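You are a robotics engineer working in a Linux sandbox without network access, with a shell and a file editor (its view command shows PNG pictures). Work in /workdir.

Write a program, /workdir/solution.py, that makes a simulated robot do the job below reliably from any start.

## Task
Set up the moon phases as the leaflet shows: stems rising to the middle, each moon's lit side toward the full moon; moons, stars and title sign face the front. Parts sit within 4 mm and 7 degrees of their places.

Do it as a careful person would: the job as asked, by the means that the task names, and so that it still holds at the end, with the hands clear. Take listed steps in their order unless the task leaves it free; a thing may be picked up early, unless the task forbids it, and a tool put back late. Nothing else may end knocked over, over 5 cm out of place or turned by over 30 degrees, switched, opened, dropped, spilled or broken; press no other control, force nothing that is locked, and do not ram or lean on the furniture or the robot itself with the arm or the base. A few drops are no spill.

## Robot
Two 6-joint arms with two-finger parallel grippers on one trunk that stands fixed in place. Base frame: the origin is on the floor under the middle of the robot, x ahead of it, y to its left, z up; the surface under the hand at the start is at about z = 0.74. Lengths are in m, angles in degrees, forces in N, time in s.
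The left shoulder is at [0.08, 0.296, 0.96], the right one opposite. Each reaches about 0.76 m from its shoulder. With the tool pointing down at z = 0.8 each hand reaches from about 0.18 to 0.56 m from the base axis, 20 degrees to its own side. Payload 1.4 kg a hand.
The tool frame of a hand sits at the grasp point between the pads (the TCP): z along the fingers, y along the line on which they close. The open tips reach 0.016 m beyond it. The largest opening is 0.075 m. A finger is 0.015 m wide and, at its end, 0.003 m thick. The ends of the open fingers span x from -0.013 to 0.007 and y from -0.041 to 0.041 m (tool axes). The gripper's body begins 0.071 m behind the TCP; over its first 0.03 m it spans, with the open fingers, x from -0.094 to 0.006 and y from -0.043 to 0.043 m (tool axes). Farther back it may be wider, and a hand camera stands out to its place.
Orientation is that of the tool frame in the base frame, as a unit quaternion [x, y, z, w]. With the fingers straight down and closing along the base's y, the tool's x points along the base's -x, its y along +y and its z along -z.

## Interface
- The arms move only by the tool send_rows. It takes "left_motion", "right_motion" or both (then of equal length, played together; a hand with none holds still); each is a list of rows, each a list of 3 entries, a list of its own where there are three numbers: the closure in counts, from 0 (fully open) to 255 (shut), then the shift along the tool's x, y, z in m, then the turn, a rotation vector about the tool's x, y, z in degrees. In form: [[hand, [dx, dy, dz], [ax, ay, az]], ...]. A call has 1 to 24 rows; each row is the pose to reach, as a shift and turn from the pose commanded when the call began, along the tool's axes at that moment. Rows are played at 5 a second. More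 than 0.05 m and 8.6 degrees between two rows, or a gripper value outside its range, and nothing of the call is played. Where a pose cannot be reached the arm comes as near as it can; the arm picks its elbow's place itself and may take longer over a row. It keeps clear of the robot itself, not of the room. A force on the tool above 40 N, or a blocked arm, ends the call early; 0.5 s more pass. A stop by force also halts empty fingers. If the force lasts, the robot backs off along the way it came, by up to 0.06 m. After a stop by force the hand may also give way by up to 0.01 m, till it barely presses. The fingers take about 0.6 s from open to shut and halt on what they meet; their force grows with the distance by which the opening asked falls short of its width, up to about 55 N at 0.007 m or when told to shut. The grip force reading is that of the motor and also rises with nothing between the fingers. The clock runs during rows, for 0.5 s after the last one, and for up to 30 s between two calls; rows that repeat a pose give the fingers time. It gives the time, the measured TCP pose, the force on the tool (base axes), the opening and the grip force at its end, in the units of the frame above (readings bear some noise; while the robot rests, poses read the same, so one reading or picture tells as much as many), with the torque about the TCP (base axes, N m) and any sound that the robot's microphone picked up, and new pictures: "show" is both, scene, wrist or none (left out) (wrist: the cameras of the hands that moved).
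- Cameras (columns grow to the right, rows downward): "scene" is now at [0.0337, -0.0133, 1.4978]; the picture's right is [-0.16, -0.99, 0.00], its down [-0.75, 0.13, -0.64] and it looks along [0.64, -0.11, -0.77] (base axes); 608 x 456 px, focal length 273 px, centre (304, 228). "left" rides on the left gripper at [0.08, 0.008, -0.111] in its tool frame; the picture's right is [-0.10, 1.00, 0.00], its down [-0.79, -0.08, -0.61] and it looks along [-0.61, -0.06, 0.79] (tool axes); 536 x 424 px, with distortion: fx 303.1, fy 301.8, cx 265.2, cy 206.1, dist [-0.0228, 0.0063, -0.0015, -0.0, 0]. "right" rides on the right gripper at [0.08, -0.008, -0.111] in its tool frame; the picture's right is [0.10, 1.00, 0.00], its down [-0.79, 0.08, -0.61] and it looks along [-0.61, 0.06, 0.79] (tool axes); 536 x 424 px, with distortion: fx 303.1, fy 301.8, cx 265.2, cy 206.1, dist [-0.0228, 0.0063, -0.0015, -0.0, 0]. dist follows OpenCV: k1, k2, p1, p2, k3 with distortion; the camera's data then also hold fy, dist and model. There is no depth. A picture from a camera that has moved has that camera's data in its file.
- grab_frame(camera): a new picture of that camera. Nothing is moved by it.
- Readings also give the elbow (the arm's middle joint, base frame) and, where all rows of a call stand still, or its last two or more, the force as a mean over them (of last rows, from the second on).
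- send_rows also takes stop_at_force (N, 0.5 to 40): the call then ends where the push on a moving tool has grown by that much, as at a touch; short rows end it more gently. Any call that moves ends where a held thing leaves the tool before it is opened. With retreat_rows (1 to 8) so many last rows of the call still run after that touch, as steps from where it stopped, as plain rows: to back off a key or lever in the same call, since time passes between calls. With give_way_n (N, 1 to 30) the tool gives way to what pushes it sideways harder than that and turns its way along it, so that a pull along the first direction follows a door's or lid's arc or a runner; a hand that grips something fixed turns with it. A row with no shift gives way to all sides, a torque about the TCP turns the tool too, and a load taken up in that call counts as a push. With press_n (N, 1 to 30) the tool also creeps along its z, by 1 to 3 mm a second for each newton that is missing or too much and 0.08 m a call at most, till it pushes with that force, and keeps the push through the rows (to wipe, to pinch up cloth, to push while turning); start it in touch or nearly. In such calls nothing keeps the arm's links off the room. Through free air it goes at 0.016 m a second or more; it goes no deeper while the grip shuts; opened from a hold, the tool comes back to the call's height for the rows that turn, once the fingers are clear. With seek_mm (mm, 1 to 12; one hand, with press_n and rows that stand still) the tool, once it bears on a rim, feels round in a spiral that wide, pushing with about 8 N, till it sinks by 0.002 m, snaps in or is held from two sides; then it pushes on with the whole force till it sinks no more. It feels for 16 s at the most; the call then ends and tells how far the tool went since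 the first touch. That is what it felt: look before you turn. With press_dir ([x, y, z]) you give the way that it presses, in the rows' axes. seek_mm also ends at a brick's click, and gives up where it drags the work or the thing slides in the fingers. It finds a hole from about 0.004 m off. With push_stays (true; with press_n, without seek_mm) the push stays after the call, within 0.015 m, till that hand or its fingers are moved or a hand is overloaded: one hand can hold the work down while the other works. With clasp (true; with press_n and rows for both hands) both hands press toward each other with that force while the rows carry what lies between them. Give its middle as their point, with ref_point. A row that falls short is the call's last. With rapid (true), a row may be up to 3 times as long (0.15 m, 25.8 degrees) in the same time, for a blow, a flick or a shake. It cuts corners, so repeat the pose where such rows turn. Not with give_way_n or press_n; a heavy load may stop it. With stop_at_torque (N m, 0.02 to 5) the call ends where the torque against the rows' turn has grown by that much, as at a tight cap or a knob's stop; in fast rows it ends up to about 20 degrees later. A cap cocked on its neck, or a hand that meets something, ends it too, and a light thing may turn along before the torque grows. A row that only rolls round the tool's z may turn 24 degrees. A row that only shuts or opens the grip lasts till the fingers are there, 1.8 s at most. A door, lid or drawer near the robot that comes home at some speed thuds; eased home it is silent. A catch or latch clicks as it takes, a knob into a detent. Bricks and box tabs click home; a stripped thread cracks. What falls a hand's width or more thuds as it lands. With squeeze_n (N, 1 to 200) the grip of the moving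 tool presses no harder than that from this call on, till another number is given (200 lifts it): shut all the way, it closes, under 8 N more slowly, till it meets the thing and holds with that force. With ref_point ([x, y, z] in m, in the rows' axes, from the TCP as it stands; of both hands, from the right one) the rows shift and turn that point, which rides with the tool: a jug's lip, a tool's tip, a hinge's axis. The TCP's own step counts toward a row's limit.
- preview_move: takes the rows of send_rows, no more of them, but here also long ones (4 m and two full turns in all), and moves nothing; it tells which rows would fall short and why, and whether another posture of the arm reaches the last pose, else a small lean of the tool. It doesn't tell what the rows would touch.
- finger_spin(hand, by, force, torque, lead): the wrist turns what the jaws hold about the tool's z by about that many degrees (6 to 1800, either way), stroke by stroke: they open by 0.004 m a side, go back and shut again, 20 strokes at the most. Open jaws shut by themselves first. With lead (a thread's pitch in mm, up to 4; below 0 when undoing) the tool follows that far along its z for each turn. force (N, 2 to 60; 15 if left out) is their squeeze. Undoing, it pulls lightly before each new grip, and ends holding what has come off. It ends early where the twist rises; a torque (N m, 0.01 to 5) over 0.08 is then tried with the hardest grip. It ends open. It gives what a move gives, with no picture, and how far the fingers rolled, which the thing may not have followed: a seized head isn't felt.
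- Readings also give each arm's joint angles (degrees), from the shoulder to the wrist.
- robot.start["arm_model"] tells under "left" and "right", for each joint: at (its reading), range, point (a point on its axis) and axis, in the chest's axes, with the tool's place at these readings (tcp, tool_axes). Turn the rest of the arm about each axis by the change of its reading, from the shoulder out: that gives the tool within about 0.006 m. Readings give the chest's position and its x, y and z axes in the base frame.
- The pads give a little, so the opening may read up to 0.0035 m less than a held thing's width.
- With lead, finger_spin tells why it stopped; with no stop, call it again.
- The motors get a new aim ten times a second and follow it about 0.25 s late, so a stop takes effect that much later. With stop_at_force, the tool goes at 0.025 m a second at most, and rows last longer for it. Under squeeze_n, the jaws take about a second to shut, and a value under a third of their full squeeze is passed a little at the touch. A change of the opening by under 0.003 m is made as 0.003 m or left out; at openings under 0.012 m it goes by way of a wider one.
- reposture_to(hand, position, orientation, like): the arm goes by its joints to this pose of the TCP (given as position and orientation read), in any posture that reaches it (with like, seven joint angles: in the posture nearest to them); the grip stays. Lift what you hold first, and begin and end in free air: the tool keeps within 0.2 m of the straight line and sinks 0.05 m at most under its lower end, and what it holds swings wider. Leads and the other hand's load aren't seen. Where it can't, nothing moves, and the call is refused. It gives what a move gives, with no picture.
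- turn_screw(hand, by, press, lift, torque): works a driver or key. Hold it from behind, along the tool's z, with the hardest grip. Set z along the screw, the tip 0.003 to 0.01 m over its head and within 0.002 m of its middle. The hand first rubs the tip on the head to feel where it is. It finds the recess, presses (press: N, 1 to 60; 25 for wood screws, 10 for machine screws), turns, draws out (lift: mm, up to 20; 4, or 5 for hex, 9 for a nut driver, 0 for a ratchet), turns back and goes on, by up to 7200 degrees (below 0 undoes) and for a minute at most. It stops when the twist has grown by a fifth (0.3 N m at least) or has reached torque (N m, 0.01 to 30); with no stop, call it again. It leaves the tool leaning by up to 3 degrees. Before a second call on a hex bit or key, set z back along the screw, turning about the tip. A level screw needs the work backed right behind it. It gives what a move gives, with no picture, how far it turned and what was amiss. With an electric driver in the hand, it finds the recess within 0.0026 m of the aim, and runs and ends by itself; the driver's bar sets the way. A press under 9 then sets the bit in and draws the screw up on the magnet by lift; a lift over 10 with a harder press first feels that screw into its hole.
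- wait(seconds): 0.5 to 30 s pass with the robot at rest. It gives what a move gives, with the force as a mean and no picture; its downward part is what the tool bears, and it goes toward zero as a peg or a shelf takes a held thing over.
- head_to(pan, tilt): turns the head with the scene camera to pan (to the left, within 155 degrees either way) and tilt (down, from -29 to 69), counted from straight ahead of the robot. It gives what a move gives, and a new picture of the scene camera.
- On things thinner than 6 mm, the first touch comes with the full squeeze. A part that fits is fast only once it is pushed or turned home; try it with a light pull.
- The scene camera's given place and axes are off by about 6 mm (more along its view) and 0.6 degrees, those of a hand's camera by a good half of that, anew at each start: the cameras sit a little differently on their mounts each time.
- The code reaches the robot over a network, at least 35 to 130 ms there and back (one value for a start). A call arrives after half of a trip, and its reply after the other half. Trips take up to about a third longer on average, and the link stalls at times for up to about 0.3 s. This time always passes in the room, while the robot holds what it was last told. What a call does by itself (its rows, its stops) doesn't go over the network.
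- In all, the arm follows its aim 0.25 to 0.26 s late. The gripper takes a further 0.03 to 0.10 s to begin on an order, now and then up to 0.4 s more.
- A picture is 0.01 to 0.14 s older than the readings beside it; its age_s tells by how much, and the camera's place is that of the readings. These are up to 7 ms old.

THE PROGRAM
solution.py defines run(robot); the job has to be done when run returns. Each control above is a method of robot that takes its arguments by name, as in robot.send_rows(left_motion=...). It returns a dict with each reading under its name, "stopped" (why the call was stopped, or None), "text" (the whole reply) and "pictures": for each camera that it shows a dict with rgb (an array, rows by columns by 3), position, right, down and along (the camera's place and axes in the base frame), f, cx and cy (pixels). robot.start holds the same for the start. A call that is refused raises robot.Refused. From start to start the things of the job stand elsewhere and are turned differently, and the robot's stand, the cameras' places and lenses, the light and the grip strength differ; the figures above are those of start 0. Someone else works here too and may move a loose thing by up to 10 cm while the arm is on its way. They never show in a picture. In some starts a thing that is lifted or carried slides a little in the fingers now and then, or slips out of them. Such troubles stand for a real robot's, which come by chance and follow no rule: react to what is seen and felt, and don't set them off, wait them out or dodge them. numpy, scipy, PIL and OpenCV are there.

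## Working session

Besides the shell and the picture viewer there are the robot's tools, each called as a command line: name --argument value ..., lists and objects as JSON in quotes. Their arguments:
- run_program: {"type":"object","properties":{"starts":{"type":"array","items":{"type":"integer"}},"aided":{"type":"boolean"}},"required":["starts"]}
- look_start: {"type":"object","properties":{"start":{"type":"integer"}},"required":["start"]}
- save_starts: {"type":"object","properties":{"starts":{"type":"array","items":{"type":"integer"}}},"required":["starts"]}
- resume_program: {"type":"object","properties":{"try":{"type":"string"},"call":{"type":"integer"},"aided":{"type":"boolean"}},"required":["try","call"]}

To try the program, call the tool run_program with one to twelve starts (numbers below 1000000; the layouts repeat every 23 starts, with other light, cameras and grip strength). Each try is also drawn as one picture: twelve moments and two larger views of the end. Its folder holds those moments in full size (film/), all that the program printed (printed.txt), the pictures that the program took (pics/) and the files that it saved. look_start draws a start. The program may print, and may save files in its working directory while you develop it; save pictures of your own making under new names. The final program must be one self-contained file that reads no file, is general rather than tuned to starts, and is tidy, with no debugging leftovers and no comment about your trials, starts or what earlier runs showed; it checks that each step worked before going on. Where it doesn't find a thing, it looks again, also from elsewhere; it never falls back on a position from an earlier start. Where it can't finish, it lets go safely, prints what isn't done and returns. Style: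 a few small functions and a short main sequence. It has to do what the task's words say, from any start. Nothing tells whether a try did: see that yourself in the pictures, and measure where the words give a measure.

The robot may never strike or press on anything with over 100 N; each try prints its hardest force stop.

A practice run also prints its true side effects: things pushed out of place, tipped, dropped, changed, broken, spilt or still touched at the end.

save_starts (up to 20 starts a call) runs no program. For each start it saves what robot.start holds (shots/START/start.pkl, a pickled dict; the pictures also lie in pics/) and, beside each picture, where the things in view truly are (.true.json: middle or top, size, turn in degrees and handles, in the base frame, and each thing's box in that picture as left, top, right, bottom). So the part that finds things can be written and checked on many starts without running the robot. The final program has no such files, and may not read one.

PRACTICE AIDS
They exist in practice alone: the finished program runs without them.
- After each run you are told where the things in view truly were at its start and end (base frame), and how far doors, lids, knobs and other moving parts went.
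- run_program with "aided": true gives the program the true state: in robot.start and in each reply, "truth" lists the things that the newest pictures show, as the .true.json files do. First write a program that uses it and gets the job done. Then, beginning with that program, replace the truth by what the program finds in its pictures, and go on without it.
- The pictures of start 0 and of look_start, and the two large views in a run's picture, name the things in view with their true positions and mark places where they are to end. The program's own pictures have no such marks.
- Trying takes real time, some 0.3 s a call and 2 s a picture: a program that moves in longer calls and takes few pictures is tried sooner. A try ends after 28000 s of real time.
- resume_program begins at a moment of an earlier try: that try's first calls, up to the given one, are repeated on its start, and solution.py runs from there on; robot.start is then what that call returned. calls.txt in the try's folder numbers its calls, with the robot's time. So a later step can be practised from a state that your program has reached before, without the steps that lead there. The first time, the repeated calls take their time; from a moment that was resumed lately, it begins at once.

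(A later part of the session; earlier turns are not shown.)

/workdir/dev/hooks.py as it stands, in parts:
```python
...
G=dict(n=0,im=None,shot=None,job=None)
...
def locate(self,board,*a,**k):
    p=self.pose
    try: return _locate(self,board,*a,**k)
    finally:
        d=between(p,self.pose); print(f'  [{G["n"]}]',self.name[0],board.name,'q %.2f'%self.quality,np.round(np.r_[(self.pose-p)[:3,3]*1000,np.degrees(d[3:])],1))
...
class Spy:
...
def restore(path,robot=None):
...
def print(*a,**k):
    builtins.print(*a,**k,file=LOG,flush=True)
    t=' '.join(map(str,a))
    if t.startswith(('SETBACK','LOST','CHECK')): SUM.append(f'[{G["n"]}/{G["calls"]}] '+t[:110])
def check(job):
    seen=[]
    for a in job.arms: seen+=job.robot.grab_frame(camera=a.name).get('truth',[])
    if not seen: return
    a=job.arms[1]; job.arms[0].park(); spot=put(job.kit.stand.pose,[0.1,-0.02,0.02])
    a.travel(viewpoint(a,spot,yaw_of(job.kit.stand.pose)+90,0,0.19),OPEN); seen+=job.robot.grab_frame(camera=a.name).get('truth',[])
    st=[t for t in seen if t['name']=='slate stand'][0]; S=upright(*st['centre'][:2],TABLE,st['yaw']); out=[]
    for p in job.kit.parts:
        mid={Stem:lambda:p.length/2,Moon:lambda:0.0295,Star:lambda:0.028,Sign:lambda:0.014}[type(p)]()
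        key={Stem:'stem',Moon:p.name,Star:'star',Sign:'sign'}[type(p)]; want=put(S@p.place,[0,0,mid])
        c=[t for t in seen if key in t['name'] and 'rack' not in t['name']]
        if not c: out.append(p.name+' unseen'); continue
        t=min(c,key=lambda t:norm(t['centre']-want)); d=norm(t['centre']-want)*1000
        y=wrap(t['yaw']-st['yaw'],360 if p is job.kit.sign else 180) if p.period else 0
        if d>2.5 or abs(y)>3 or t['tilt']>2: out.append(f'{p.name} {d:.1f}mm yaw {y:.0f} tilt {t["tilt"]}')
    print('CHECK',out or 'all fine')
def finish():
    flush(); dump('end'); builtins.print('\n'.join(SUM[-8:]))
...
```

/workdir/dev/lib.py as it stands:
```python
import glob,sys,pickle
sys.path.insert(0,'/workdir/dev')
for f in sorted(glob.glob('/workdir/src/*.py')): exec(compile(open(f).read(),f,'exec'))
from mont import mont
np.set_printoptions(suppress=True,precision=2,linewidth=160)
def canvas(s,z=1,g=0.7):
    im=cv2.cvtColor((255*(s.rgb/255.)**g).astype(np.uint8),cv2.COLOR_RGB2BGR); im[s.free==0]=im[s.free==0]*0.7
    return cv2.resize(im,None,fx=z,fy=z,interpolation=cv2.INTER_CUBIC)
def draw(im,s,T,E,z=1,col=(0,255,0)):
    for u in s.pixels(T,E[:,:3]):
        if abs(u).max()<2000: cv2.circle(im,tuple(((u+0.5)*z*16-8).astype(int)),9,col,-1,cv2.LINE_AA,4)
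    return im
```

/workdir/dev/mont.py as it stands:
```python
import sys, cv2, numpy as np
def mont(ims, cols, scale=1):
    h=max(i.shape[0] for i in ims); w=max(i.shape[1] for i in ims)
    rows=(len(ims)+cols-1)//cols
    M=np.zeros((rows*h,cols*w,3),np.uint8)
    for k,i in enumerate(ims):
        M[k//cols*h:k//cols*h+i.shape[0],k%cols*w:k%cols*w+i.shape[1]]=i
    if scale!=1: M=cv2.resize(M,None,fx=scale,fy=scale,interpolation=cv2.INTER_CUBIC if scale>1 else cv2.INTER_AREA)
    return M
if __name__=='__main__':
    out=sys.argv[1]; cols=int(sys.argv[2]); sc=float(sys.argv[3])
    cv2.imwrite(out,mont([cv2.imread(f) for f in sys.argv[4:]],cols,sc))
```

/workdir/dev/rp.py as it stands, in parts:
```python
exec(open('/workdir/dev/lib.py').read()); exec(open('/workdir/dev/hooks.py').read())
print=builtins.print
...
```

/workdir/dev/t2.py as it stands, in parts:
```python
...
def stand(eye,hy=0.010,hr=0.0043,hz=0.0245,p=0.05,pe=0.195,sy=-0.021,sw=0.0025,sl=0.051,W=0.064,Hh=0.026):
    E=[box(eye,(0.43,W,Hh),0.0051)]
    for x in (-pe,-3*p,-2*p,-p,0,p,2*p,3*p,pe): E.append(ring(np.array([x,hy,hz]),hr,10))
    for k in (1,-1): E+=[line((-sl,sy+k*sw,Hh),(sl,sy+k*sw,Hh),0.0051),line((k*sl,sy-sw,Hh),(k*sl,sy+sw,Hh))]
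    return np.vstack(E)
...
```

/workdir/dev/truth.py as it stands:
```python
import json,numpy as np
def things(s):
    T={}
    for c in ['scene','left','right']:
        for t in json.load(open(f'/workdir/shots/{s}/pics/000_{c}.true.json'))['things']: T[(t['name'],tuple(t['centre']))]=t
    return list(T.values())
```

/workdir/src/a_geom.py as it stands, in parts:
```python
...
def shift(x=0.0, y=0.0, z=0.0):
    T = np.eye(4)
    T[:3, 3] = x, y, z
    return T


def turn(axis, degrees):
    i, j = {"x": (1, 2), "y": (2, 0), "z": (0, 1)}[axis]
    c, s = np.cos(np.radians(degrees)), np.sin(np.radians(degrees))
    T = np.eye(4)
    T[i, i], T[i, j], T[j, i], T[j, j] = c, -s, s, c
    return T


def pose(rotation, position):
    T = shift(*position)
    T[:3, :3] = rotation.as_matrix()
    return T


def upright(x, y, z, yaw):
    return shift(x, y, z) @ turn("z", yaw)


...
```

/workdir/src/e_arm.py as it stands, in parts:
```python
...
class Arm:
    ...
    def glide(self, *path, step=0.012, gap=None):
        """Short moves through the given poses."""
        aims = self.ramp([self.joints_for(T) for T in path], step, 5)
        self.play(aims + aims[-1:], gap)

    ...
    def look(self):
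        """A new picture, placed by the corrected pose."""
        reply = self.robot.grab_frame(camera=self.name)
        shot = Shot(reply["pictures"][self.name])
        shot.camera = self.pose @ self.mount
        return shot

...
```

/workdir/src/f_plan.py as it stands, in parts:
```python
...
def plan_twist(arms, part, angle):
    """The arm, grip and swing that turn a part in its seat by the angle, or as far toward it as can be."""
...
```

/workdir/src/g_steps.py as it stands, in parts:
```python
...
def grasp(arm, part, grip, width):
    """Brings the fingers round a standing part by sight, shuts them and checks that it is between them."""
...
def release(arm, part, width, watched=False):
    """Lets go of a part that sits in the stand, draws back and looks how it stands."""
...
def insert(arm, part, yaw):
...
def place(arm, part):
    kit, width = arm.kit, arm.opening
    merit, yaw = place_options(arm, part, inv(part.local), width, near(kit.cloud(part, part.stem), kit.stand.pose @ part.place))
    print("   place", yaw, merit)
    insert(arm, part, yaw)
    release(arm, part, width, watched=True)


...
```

View /workdir/runs/024_start2/film.png

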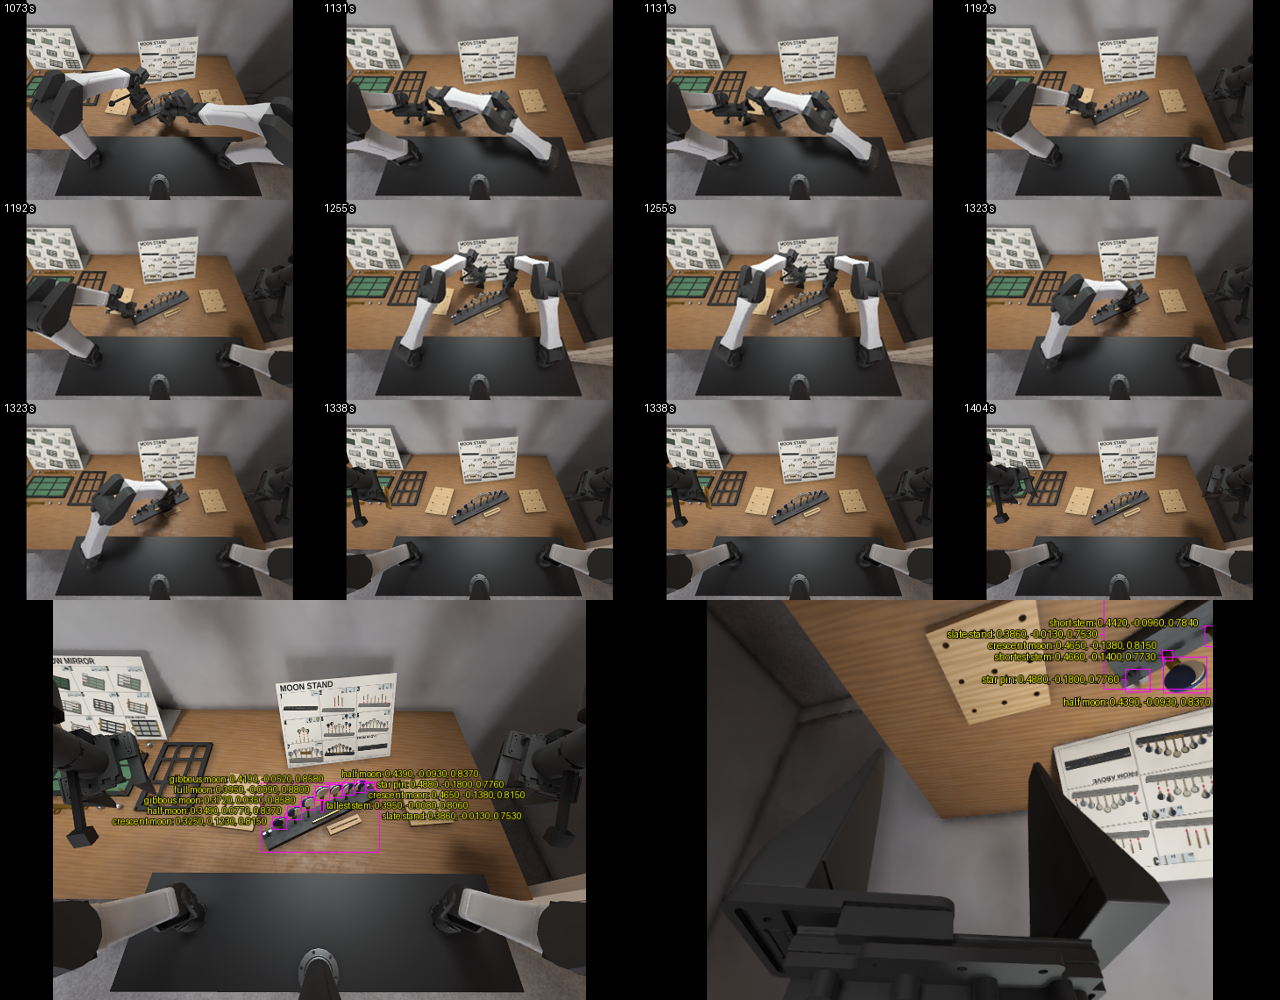

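```bash
cd /workdir; ls runs/024_start2/pics | tail -12 | xargs; python - <<'E'
import cv2,glob,os
fs=sorted(glob.glob('/workdir/runs/024_start2/pics/*t.png'),key=lambda f:int(os.path.basename(f).split('_')[0]))
ims=[cv2.rotate(cv2.imread(f),cv2.ROTATE_180) for f in fs[-5:-3]+fs[-1:]]
import numpy as np
cv2.imwrite('/workdir/v/a.png',np.vstack([np.hstack([cv2.resize(i,None,fx=1.5,fy=1.5,interpolation=cv2.INTER_CUBIC) for i in ims[:2]]),np.hstack([cv2.resize(ims[2],None,fx=1.5,fy=1.5,interpolation=cv2.INTER_CUBIC)]*2)*np.r_[np.ones(804),np.zeros(804)][None,:,None].astype(np.uint8)]))
E
```

```text
988_left.json 988_left.png 990_left.json 990_left.png 991_right.json 991_right.png 994_left.json 994_left.png 995_right.json 995_right.png 999_left.json 999_left.png
```

View /workdir/v/a.png

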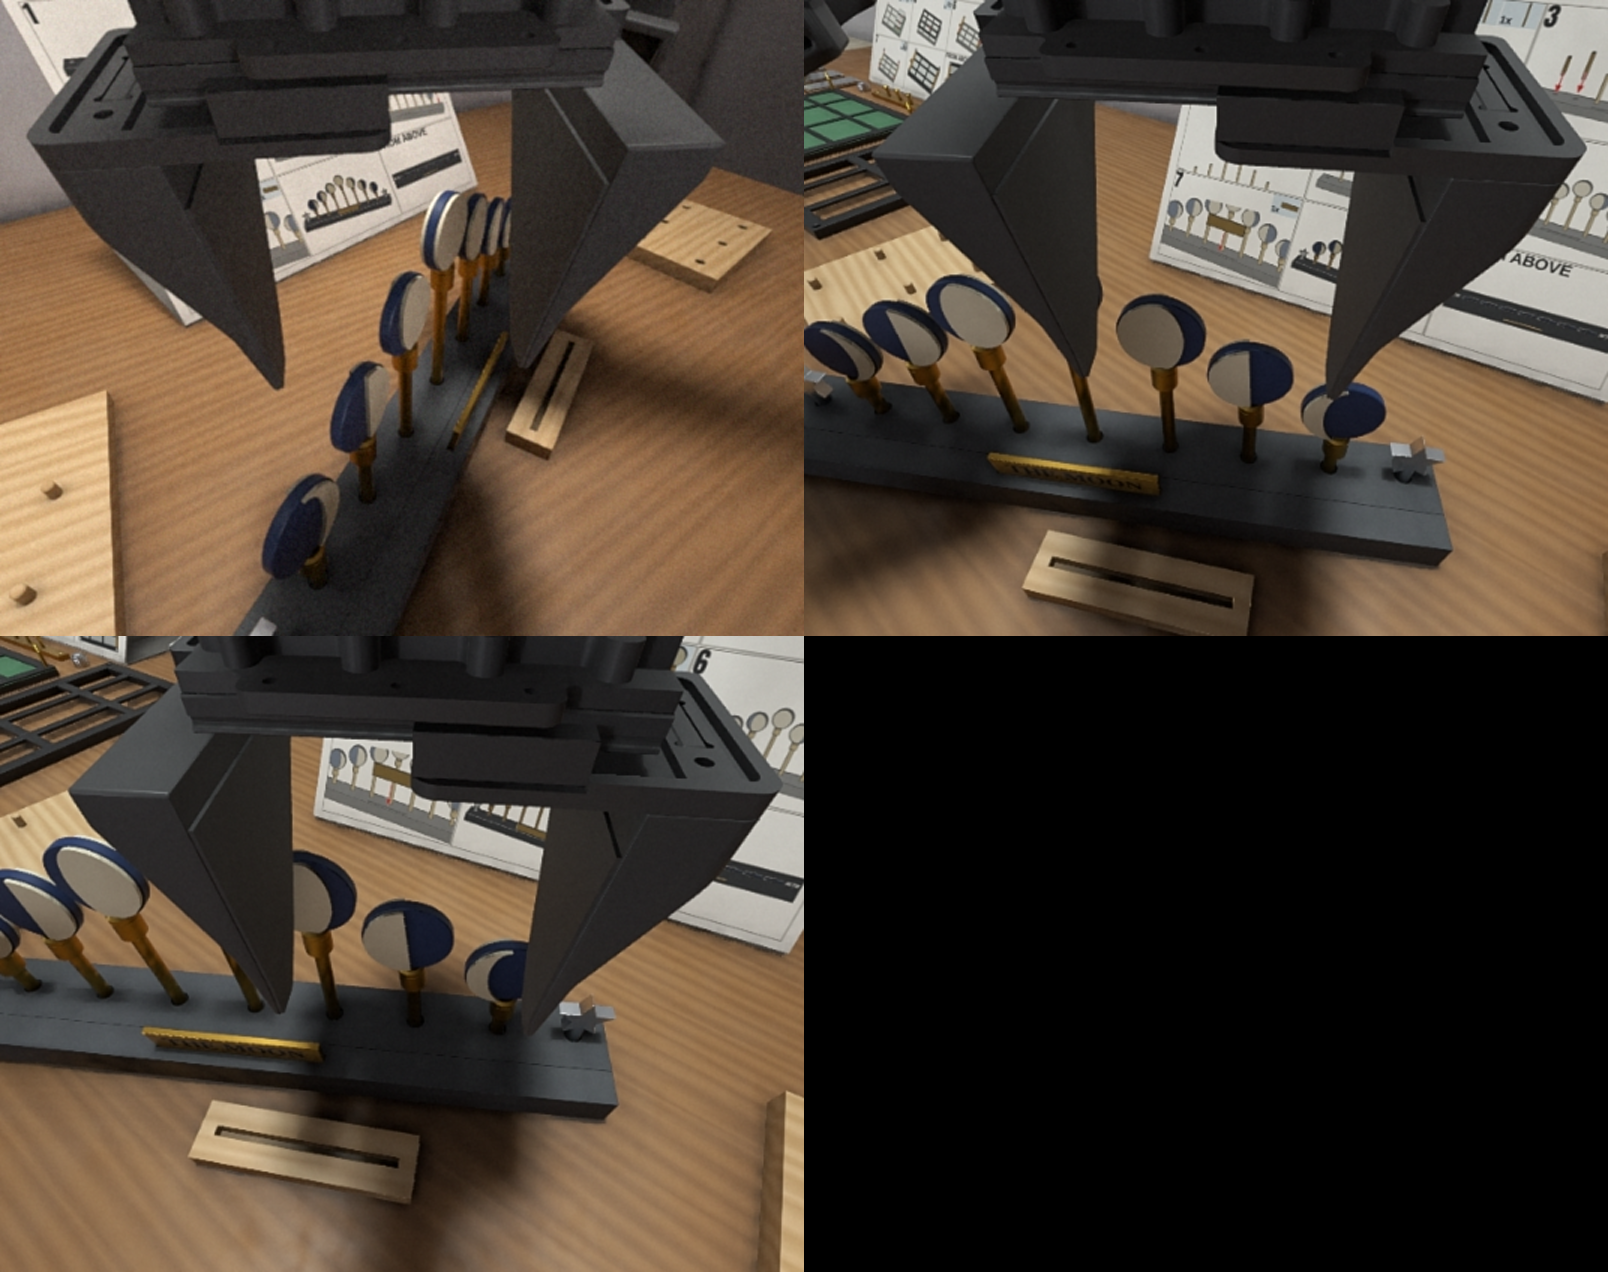

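```bash
cd /workdir; python - <<'E'
import sys; sys.path.insert(0,'dev')
from truth import things
for s in (2,9): print([(t['name'][:4],t['tilt'],t['foot_top_z'],t['size']) for t in things(s) if 'moon' in t['name']])
E
ls runs/024_start2/dbg/c*.pkl; tail -2 runs/024_start2/calls.txt
cat > solution.py <<'E'
exec(open('/workdir/dev/lib.py').read()); exec(open('/workdir/dev/hooks.py').read())
def tell(job,m,tag):
    tr=G['o'].get('truth',[]); st=[t for t in tr if t['name']=='slate stand']
    S=upright(0.386,-0.013,TABLE,-62); out=[]
    for key,p,mid in ((m.name,m,0.027),('stem',m.stem,m.stem.length/2)):
        want=put(S@p.place,[0,0,mid]); c=[t for t in tr if key in t['name']]
        if c:
            t=min(c,key=lambda t:norm(t['centre']-want)); out.append((key[:4],(inv(S)[:3,:3]@(t['centre']-want)*1000).round(1),t['tilt']))
    print('TRUE',tag,m.name,m.place[0,3],out)
def run(robot):
    job=restore('/workdir/runs/024_start2/dbg/end.pkl',Spy(robot)); kit=job.kit
    try:
      for m in kit.moons[3:5]:
        for bias in (0,0.003,-0.003,0.006):
            arm,grip,width,swing=plan_twist(job.arms,m,5)
            grasp(arm,m,grip,width); tell(job,m,'held')
            goal=kit.stand.pose@m.place@shift(-bias,0,-0.004)@inv(m.local)
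            arm.glide(goal); arm.locate(kit.stand); tell(job,m,f'bias {bias}')
            release(arm,m,width); tell(job,m,'free')
    finally: finish()
E
```

```text
[('cres', 0, [0.754, 0.813], [0.044, 0.014, 0.059]), ('half', 0, [0.754, 0.813], [0.044, 0.014, 0.059]), ('gibb', 0, [0.754, 0.813], [0.044, 0.014, 0.059]), ('full', 0, [0.754, 0.813], [0.044, 0.014, 0.059]), ('gibb', 0, [0.754, 0.813], [0.044, 0.014, 0.059]), ('half', 0, [0.754, 0.813], [0.044, 0.014, 0.059]), ('cres', 0, [0.754, 0.813], [0.044, 0.014, 0.059])]
[('cres', 0, [0.754, 0.813], [0.044, 0.014, 0.059]), ('half', 0, [0.754, 0.813], [0.044, 0.014, 0.059]), ('gibb', 0, [0.754, 0.813], [0.044, 0.014, 0.059]), ('full', 0, [0.754, 0.813], [0.044, 0.014, 0.059]), ('gibb', 0, [0.754, 0.813], [0.044, 0.014, 0.059]), ('half', 0, [0.754, 0.813], [0.044, 0.014, 0.059]), ('cres', 0, [0.754, 0.813], [0.044, 0.014, 0.059])]
runs/024_start2/dbg/c143.pkl
runs/024_start2/dbg/c195.pkl
runs/024_start2/dbg/c83.pkl
959 1400.0 s grab_frame
960 1403.6 s send_rows
```

resume_program --try "024_start2" --call 960 --aided true

```text
start 2: the program ran to its end; ended at 1548 s after 121 calls; force stops 0; side effects: none; picture: runs/025_start2/film.png
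truly, at the start (base frame, m): slate stand middle [0.472, -0.044, 0.753], turned -90.0 degrees; shortest stem middle [0.377, -0.386, 0.769], turned 95.0 degrees; crescent moon middle [0.409, 0.252, 0.783], turned -98.0 degrees; short stem middle [0.436, -0.326, 0.78], turned 95.0 degrees; half moon middle [0.535, 0.29, 0.783], turned 82.0 degrees; tall stem middle [0.511, -0.429, 0.791], turned 95.0 degrees; gibbous moon middle [0.359, 0.329, 0.783], turned -98.0 degrees; tallest stem middle [0.506, -0.374, 0.802], turned 95.0 degrees; full moon middle [0.478, 0.313, 0.783], turned -98.0 degrees; tall stem middle [0.446, -0.435, 0.791], turned 95.0 degrees; gibbous moon middle [0.467, 0.234, 0.783], turned 82.0 degrees; short stem middle [0.501, -0.32, 0.78], turned 95.0 degrees; half moon middle [0.348, 0.25, 0.783], turned 82.0 degrees; shortest stem middle [0.372, -0.332, 0.769], turned 95.0 degrees; crescent moon middle [0.42, 0.331, 0.783], turned -98.0 degrees; star pin middle [0.382, -0.441, 0.772], turned -85.0 degrees
truly, at the end (base frame, m): slate stand middle [0.386, -0.013, 0.753], turned -62.0 degrees; shortest stem middle [0.466, -0.14, 0.773], turned 85.0 degrees; crescent moon middle [0.325, 0.122, 0.815], turned -62.0 degrees; short stem middle [0.442, -0.096, 0.784], turned 129.0 degrees; half moon middle [0.35, 0.076, 0.837], turned -60.0 degrees; gibbous moon middle [0.372, 0.035, 0.858], turned -62.0 degrees; tallest stem middle [0.395, -0.008, 0.806], turned 140.0 degrees; full moon middle [0.395, -0.009, 0.88], turned 118.0 degrees; gibbous moon middle [0.419, -0.052, 0.858], turned 119.0 degrees; short stem middle [0.348, 0.079, 0.784], turned 148.0 degrees; half moon middle [0.44, -0.093, 0.837], turned 118.0 degrees; crescent moon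 middle [0.465, -0.138, 0.815], turned 119.0 degrees; star pin middle [0.488, -0.18, 0.776], turned -63.0 degrees; star pin middle [0.303, 0.163, 0.776], turned 118.0 degrees; title sign middle [0.367, -0.024, 0.772], turned -62.0 degrees; slotted block middle [0.35, -0.087, 0.747], turned -65.0 degrees
truly, parts that move: lounge door latch bolt slides from 0 (shut) to 12 (open) mm: -0 at the start, -0 to -0 on the way, -0 at the end; lounge door handle turns from 0 (shut) to 40 (open) degrees: -0 at the start, -0 to -0 on the way, -0 at the end
```

```bash
cd /workdir; grep -E "TRUE|stands" runs/025_start2/dbg/log.txt | sed 's/array//g'
```

```text
TRUE held half moon 0.1 [('half', ([-4.5, -0.8,  1. ]), 5), ('stem', ([-0.4,  0.5,  0. ]), 3)]
TRUE bias 0 half moon 0.1 [('half', ([-2.2,  1.4,  1. ]), 4), ('stem', ([0. , 1.4, 0. ]), 1)]
  [7] r stands [-0.   0.3  0.3 -0.2 -0.2 -1.8]
TRUE free half moon 0.1 [('half', ([-3.5,  1. ,  1. ]), 5), ('stem', ([-0.4,  0.5,  0. ]), 2)]
TRUE held half moon 0.1 [('half', ([-3.5,  1. ,  1. ]), 5), ('stem', ([-0.4,  0.5,  0. ]), 2)]
TRUE bias 0.003 half moon 0.1 [('half', ([-3.1,  1.9,  1. ]), 5), ('stem', ([0. , 1.4, 0. ]), 2)]
  [15] r stands [ 0.1  0.3  0.1 -0.9 -0.   0. ]
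TRUE free half moon 0.1 [('half', ([-4. ,  0.1,  1. ]), 5), ('stem', ([-0.4,  0.5,  0. ]), 2)]
TRUE held half moon 0.1 [('half', ([-4. ,  0.1,  1. ]), 5), ('stem', ([-0.4,  0.5,  0. ]), 2)]
TRUE bias -0.003 half moon 0.1 [('half', ([-4.4,  1.5,  1. ]), 5), ('stem', ([-1.3,  0.9,  0. ]), 3)]
  [22] r stands [-0.2  0.5  0.3  0.1  0.  -1.9]
TRUE free half moon 0.1 [('half', ([-3.5,  1. ,  1. ]), 5), ('stem', ([-0.4,  0.5,  0. ]), 2)]
TRUE held half moon 0.1 [('half', ([-4. ,  0.1,  1. ]), 5), ('stem', ([-0.4,  0.5,  0. ]), 2)]
TRUE bias 0.006 half moon 0.1 [('half', ([-1.7,  2.3,  1. ]), 4), ('stem', ([0. , 1.4, 0. ]), 1)]
  [28] r stands [ 0.2 -0.   0.  -1.   0.  -0.2]
TRUE free half moon 0.1 [('half', ([-4. ,  0.1,  1. ]), 5), ('stem', ([-0.4,  0.5,  0. ]), 2)]
TRUE held half moon -0.1 [('half', ([ 3.6, -1.8,  1. ]), 4), ('stem', ([ 0.9, -0.4,  0. ]), 2)]
TRUE bias 0 half moon -0.1 [('half', ([ 2.7, -1.3,  1. ]), 2), ('stem', ([99.8,  0.3, 22. ]), 0)]
  [34] l stands [ 0.1 -0.3 -0.2  0.3 -0.   0.8]
TRUE free half moon -0.1 [('half', ([ 4. , -0.9,  1. ]), 6), ('stem', ([ 0.9, -0.4,  0. ]), 2)]
TRUE held half moon -0.1 [('half', ([ 4. , -0.9,  1. ]), 5), ('stem', ([ 0.9, -0.4,  0. ]), 2)]
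TRUE bias 0.003 half moon -0.1 [('half', ([ 4.9, -1.4,  1. ]), 5), ('stem', ([ 0.9, -0.4,  0. ]), 2)]
  [40] l stands [ 0.3 -0.4  1.1  0.7  0.1 -0. ]
TRUE free half moon -0.1 [('half', ([ 4. , -0.9,  1. ]), 5), ('stem', ([ 0.9, -0.4,  0. ]), 2)]
TRUE held half moon -0.1 [('half', ([ 4.9, -1.4,  1. ]), 5), ('stem', ([ 0.9, -0.4,  0. ]), 2)]
TRUE bias -0.003 half moon -0.1 [('half', ([ 5.4, -0.5,  1. ]), 5), ('stem', ([ 1.8, -0.8,  0. ]), 3)]
  [46] l stands [-0.  -0.2  0.1  0.8 -0.1 -1.4]
TRUE free half moon -0.1 [('half', ([ 4. , -0.9,  1. ]), 5), ('stem', ([ 0.9, -0.4,  0. ]), 2)]
TRUE held half moon -0.1 [('half', ([ 4. , -0.9,  1. ]), 5), ('stem', ([ 0.9, -0.4,  0. ]), 2)]
TRUE bias 0.006 half moon -0.1 [('half', ([ 4. , -0.9,  1. ]), 5), ('stem', ([ 0.9, -0.4,  0. ]), 2)]
  [53] l stands [-0.2 -0.3  0.1  0.5  0.   0. ]
TRUE free half moon -0.1 [('half', ([ 4.5, -0. ,  1. ]), 5), ('stem', ([ 0.9, -0.4,  0. ]), 2)]
```

```bash
cd /workdir; python - <<'E'
s=open('solution.py').read()
i=s.index("        for bias in")
s=s[:i]+'''        for bias,ang,down in ((0.010,10,0.004),(0.014,14,0.004),(0.008,8,0.0),(0.012,6,0.002)):
            arm,grip,width,swing=plan_twist(job.arms,m,5)
            grasp(arm,m,grip,width); tell(job,m,'held')
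            goal=kit.stand.pose@m.place@shift(-bias*0.6,0,-down)@turn('y',-ang)@inv(m.local)
            arm.glide(goal); arm.look(); tell(job,m,f'bias {bias} {ang} {width}')
            release(arm,m,width); tell(job,m,'free')
            job.robot.wait(seconds=30); arm.look(); tell(job,m,'later')
    finally: finish()
'''
open('solution.py','w').write(s)
E
```

```text
(no output)
```

resume_program --try "024_start2" --call 960 --aided true

```text
start 2: the program crashed; ended at 1470 s after 33 calls; force stops 0; side effects: none; picture: runs/026_start2/film.png
truly, at the start (base frame, m): slate stand middle [0.472, -0.044, 0.753], turned -90.0 degrees; shortest stem middle [0.377, -0.386, 0.769], turned 95.0 degrees; crescent moon middle [0.409, 0.252, 0.783], turned -98.0 degrees; short stem middle [0.436, -0.326, 0.78], turned 95.0 degrees; half moon middle [0.535, 0.29, 0.783], turned 82.0 degrees; tall stem middle [0.511, -0.429, 0.791], turned 95.0 degrees; gibbous moon middle [0.359, 0.329, 0.783], turned -98.0 degrees; tallest stem middle [0.506, -0.374, 0.802], turned 95.0 degrees; full moon middle [0.478, 0.313, 0.783], turned -98.0 degrees; tall stem middle [0.446, -0.435, 0.791], turned 95.0 degrees; gibbous moon middle [0.467, 0.234, 0.783], turned 82.0 degrees; short stem middle [0.501, -0.32, 0.78], turned 95.0 degrees; half moon middle [0.348, 0.25, 0.783], turned 82.0 degrees; shortest stem middle [0.372, -0.332, 0.769], turned 95.0 degrees; crescent moon middle [0.42, 0.331, 0.783], turned -98.0 degrees; star pin middle [0.382, -0.441, 0.772], turned -85.0 degrees
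truly, at the end (base frame, m): slate stand middle [0.386, -0.013, 0.753], turned -62.0 degrees; crescent moon middle [0.325, 0.123, 0.815], turned -63.0 degrees; half moon middle [0.349, 0.077, 0.837], turned -61.0 degrees; gibbous moon middle [0.372, 0.035, 0.858], turned -62.0 degrees; tallest stem middle [0.395, -0.008, 0.806], turned 140.0 degrees; full moon middle [0.395, -0.009, 0.88], turned 118.0 degrees; tall stem middle [0.419, -0.052, 0.795], turned 137.0 degrees; gibbous moon middle [0.419, -0.052, 0.858], turned 119.0 degrees; half moon middle [0.442, -0.093, 0.837], turned 118.0 degrees; crescent moon middle [0.465, -0.14, 0.815], turned 119.0 degrees; star pin middle [0.488, -0.18, 0.776], turned -63.0 degrees; star pin middle [0.303, 0.163, 0.776], turned 118.0 degrees; title sign middle [0.367, -0.024, 0.772], turned -62.0 degrees; slotted block middle [0.35, -0.087, 0.747], turned -65.0 degrees; leaflet middle [0.722, -0.069, 0.873], turned -81.0 degrees; stem rack middle [0.443, -0.38, 0.749], turned -85.0 degrees

Traceback (most recent call last):
  File "solution.py", line 19, in run
    release(arm,m,width); tell(job,m,'free')
    ~~~~~~~^^^^^^^^^^^^^
  File "/workdir/src/g_steps.py", line 128, in release
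    measure_standing(arm, part, both_views(arm) if watched else [arm.locate(stand)], [*part.play[:2], 0.002, *part.play[3:]])
    ~~~~~~~~~~~~~~~~^^^^^^^^^^^^^^^^^^^^^^^^^^^^^^^^^^^^^^^^^^^^^^^^^^^^^^^^^^^^^^^^^^^^^^^^^^^^^^^^^^^^^^^^^^^^^^^^^^^^^^^^^
  File "/workdir/src/g_steps.py", line 12, in measure_standing
    raise Setback(f"the {part.name} is not where it was")
<run_path>.Setback: the half moon is not where it was
```

```bash
cd /workdir; grep -E "TRUE" runs/026_start2/dbg/log.txt | sed 's/array//g'
```

```text
TRUE held half moon 0.1 [('half', ([-4.5, -0.8,  1. ]), 5), ('stem', ([-0.4,  0.5,  0. ]), 3)]
TRUE bias 0.01 10 0.009 half moon 0.1 [('half', ([5.9, 1.7, 1. ]), 6), ('stem', ([2.3, 1.3, 0. ]), 3)]
TRUE free half moon 0.1 [('half', ([-2.2,  1.4,  1. ]), 4), ('stem', ([-100.2,    0.3,   22. ]), 0)]
TRUE later half moon 0.1 [('half', ([-2.2,  1.4,  1. ]), 4), ('stem', ([-100.2,    0.3,   22. ]), 0)]
TRUE held half moon 0.1 [('half', ([-2.7,  0.5,  1. ]), 4), ('stem', ([-100.2,    0.3,   22. ]), 0)]
TRUE bias 0.014 14 0.009 half moon 0.1 [('half', ([8.5, 0.3, 0. ]), 9), ('stem', ([3.2, 0.8, 0. ]), 5)]
```

```bash
cd /workdir; python - <<'E'
s=open('solution.py').read()
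i=s.index("      for m in")
s=s[:i]+'''      for m in kit.moons[3:7]:
        for back in ((0.0025,4),(0.0,2)):
            arm,grip,width,swing=plan_twist(job.arms,m,5)
            grasp(arm,m,grip,width); tell(job,m,'held')
            for bias,ang in ((0.005,9),back):
                arm.glide(kit.stand.pose@m.place@shift(-bias,0,-0.005)@turn('y',-ang)@inv(m.local),step=0.002); arm.look(); tell(job,m,f'bias {bias} {ang} {width}')
            with suppress(Setback): release(arm,m,width)
            tell(job,m,'free')
    finally: finish()
'''
s=s.replace("out.append((key[:4]","norm(t['centre']-want)<0.02 and out.append((key[:4]")
open('solution.py','w').write(s)
E
```

```text
(no output)
```

resume_program --try "024_start2" --call 960 --aided true

```text
start 2: the program ran to its end; ended at 1558 s after 123 calls; force stops 0; side effects: none; picture: runs/027_start2/film.png
truly, at the start (base frame, m): slate stand middle [0.472, -0.044, 0.753], turned -90.0 degrees; shortest stem middle [0.377, -0.386, 0.769], turned 95.0 degrees; crescent moon middle [0.409, 0.252, 0.783], turned -98.0 degrees; short stem middle [0.436, -0.326, 0.78], turned 95.0 degrees; half moon middle [0.535, 0.29, 0.783], turned 82.0 degrees; tall stem middle [0.511, -0.429, 0.791], turned 95.0 degrees; gibbous moon middle [0.359, 0.329, 0.783], turned -98.0 degrees; tallest stem middle [0.506, -0.374, 0.802], turned 95.0 degrees; full moon middle [0.478, 0.313, 0.783], turned -98.0 degrees; tall stem middle [0.446, -0.435, 0.791], turned 95.0 degrees; gibbous moon middle [0.467, 0.234, 0.783], turned 82.0 degrees; short stem middle [0.501, -0.32, 0.78], turned 95.0 degrees; half moon middle [0.348, 0.25, 0.783], turned 82.0 degrees; shortest stem middle [0.372, -0.332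, 0.769], turned 95.0 degrees; crescent moon middle [0.42, 0.331, 0.783], turned -98.0 degrees; star pin middle [0.382, -0.441, 0.772], turned -85.0 degrees
truly, at the end (base frame, m): slate stand middle [0.386, -0.013, 0.753], turned -62.0 degrees; shortest stem middle [0.466, -0.14, 0.773], turned 84.0 degrees; crescent moon middle [0.325, 0.123, 0.815], turned -62.0 degrees; short stem middle [0.442, -0.096, 0.784], turned 129.0 degrees; half moon middle [0.35, 0.076, 0.837], turned -62.0 degrees; gibbous moon middle [0.372, 0.035, 0.858], turned -62.0 degrees; tallest stem middle [0.395, -0.008, 0.806], turned 140.0 degrees; full moon middle [0.395, -0.009, 0.88], turned 118.0 degrees; gibbous moon middle [0.419, -0.052, 0.858], turned 119.0 degrees; half moon middle [0.44, -0.093, 0.837], turned 117.0 degrees; shortest stem middle [0.324, 0.123, 0.773], turned 134.0 degrees; crescent moon middle [0.466, -0.139, 0.815], turned 119.0 degrees; star pin middle [0.488, -0.18, 0.776], turned -63.0 degrees; star pin middle [0.303, 0.163, 0.776], turned 118.0 degrees; title sign middle [0.367, -0.024, 0.772], turned -62.0 degrees; moon rack middle [0.442, 0.282, 0.752], turned -98.0 degrees
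truly, parts that move: lounge door latch bolt slides from 0 (shut) to 12 (open) mm: -0 at the start, -0 to -0 on the way, -0 at the end
```

```bash
cd /workdir; grep -E "TRUE" runs/027_start2/dbg/log.txt | sed 's/array//g'
```

```text
TRUE held half moon 0.1 [('half', ([-4.5, -0.8,  1. ]), 5), ('stem', ([-0.4,  0.5,  0. ]), 3)]
TRUE bias 0.005 9 0.009 half moon 0.1 [('half', ([5.4, 0.8, 1. ]), 6), ('stem', ([0.9, 0.9, 0. ]), 2)]
TRUE bias 0.0025 4 0.009 half moon 0.1 [('half', ([2.3, 1.3, 0. ]), 2), ('stem', ([0.9, 0.9, 0. ]), 2)]
TRUE free half moon 0.1 [('half', ([-0.4,  0.5,  1. ]), 1)]
TRUE held half moon 0.1 [('half', ([-0.8,  1.8,  1. ]), 1), ('stem', ([0. , 1.4, 0. ]), 0)]
TRUE bias 0.005 9 0.009 half moon 0.1 [('half', ([7.6, 0.7, 1. ]), 8), ('stem', ([1.8, 0.4, 0. ]), 4)]
TRUE bias 0.0 2 0.009 half moon 0.1 [('half', ([0.9, 0.9, 1. ]), 3), ('stem', ([0. , 1.4, 0. ]), 0)]
TRUE free half moon 0.1 [('half', ([-4. ,  0.1,  1. ]), 5)]
TRUE held half moon -0.1 [('half', ([ 3.2, -0.4,  1. ]), 4), ('stem', ([ 0.9, -0.4,  0. ]), 1)]
TRUE bias 0.005 9 0.009 half moon -0.1 [('half', ([-4.9, -0.7,  1. ]), 6)]
TRUE bias 0.0025 4 0.009 half moon -0.1 [('half', ([ 0.9, -0.4,  1. ]), 2)]
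TRUE free half moon -0.1 [('half', ([ 1.8, -0.8,  1. ]), 3)]
TRUE held half moon -0.1 [('half', ([1.4, 0.5, 1. ]), 3), ('stem', ([0. , 0.1, 0. ]), 0)]
TRUE bias 0.005 9 0.009 half moon -0.1 [('half', ([-4.9, -0.7,  1. ]), 6)]
TRUE bias 0.0 2 0.009 half moon -0.1 [('half', ([2.8, 0.9, 1. ]), 0), ('stem', ([1.4, 0.5, 0. ]), 3)]
TRUE free half moon -0.1 [('half', ([5. , 0.9, 1. ]), 5), ('stem', ([ 0.9, -0.4,  0. ]), 2)]
TRUE held crescent moon 0.15 [('cres', ([-3.4,  1.5,  1. ]), 5)]
TRUE bias 0.005 9 0.009 crescent moon 0.15 [('cres', ([4.2, 0.9, 1. ]), 5)]
TRUE bias 0.0025 4 0.009 crescent moon 0.15 [('cres', ([0.6, 0.5, 1. ]), 2)]
TRUE free crescent moon 0.15 [('cres', ([-0.3,  1. ,  1. ]), 1)]
TRUE held crescent moon 0.15 [('cres', ([-0.3,  1. ,  1. ]), 1)]
TRUE bias 0.005 9 0.009 crescent moon 0.15 [('cres', ([6.4, 0.8, 1. ]), 8)]
TRUE bias 0.0 2 0.009 crescent moon 0.15 [('cres', ([1. , 1.4, 1. ]), 3)]
TRUE free crescent moon 0.15 [('cres', ([-0.3,  1. ,  1. ]), 2)]
TRUE held crescent moon -0.15 [('cres', ([ 2.2, -0.5,  1. ]), 4), ('stem', ([ 0.8, -0.9,  0. ]), 1)]
TRUE bias 0.005 9 0.009 crescent moon -0.15 [('cres', ([-4.5, -0.3, -0. ]), 7), ('stem', ([-1.,  0.,  0.]), 4)]
TRUE bias 0.0025 4 0.009 crescent moon -0.15 [('cres', ([-0.1, -0.4,  1. ]), 2), ('stem', ([ 0.8, -0.9,  0. ]), 1)]
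TRUE free crescent moon -0.15 [('cres', ([ 1.3, -0. ,  1. ]), 2), ('stem', ([ 0.8, -0.9,  0. ]), 0)]
TRUE held crescent moon -0.15 [('cres', ([ 1.3, -0. ,  1. ]), 2), ('stem', ([ 0.8, -0.9,  0. ]), 1)]
TRUE bias 0.005 9 0.009 crescent moon -0.15 [('cres', ([-4.5, -0.3, -0. ]), 7), ('stem', ([-1.,  0.,  0.]), 4)]
TRUE bias 0.0 2 0.009 crescent moon -0.15 [('cres', ([ 0.4,  0.5, -0. ]), 1), ('stem', ([0.4, 0.5, 0. ]), 1)]
TRUE free crescent moon -0.15 [('cres', ([ 1.3, -0. ,  1. ]), 2), ('stem', ([ 0.8, -0.9,  0. ]), 0)]
```

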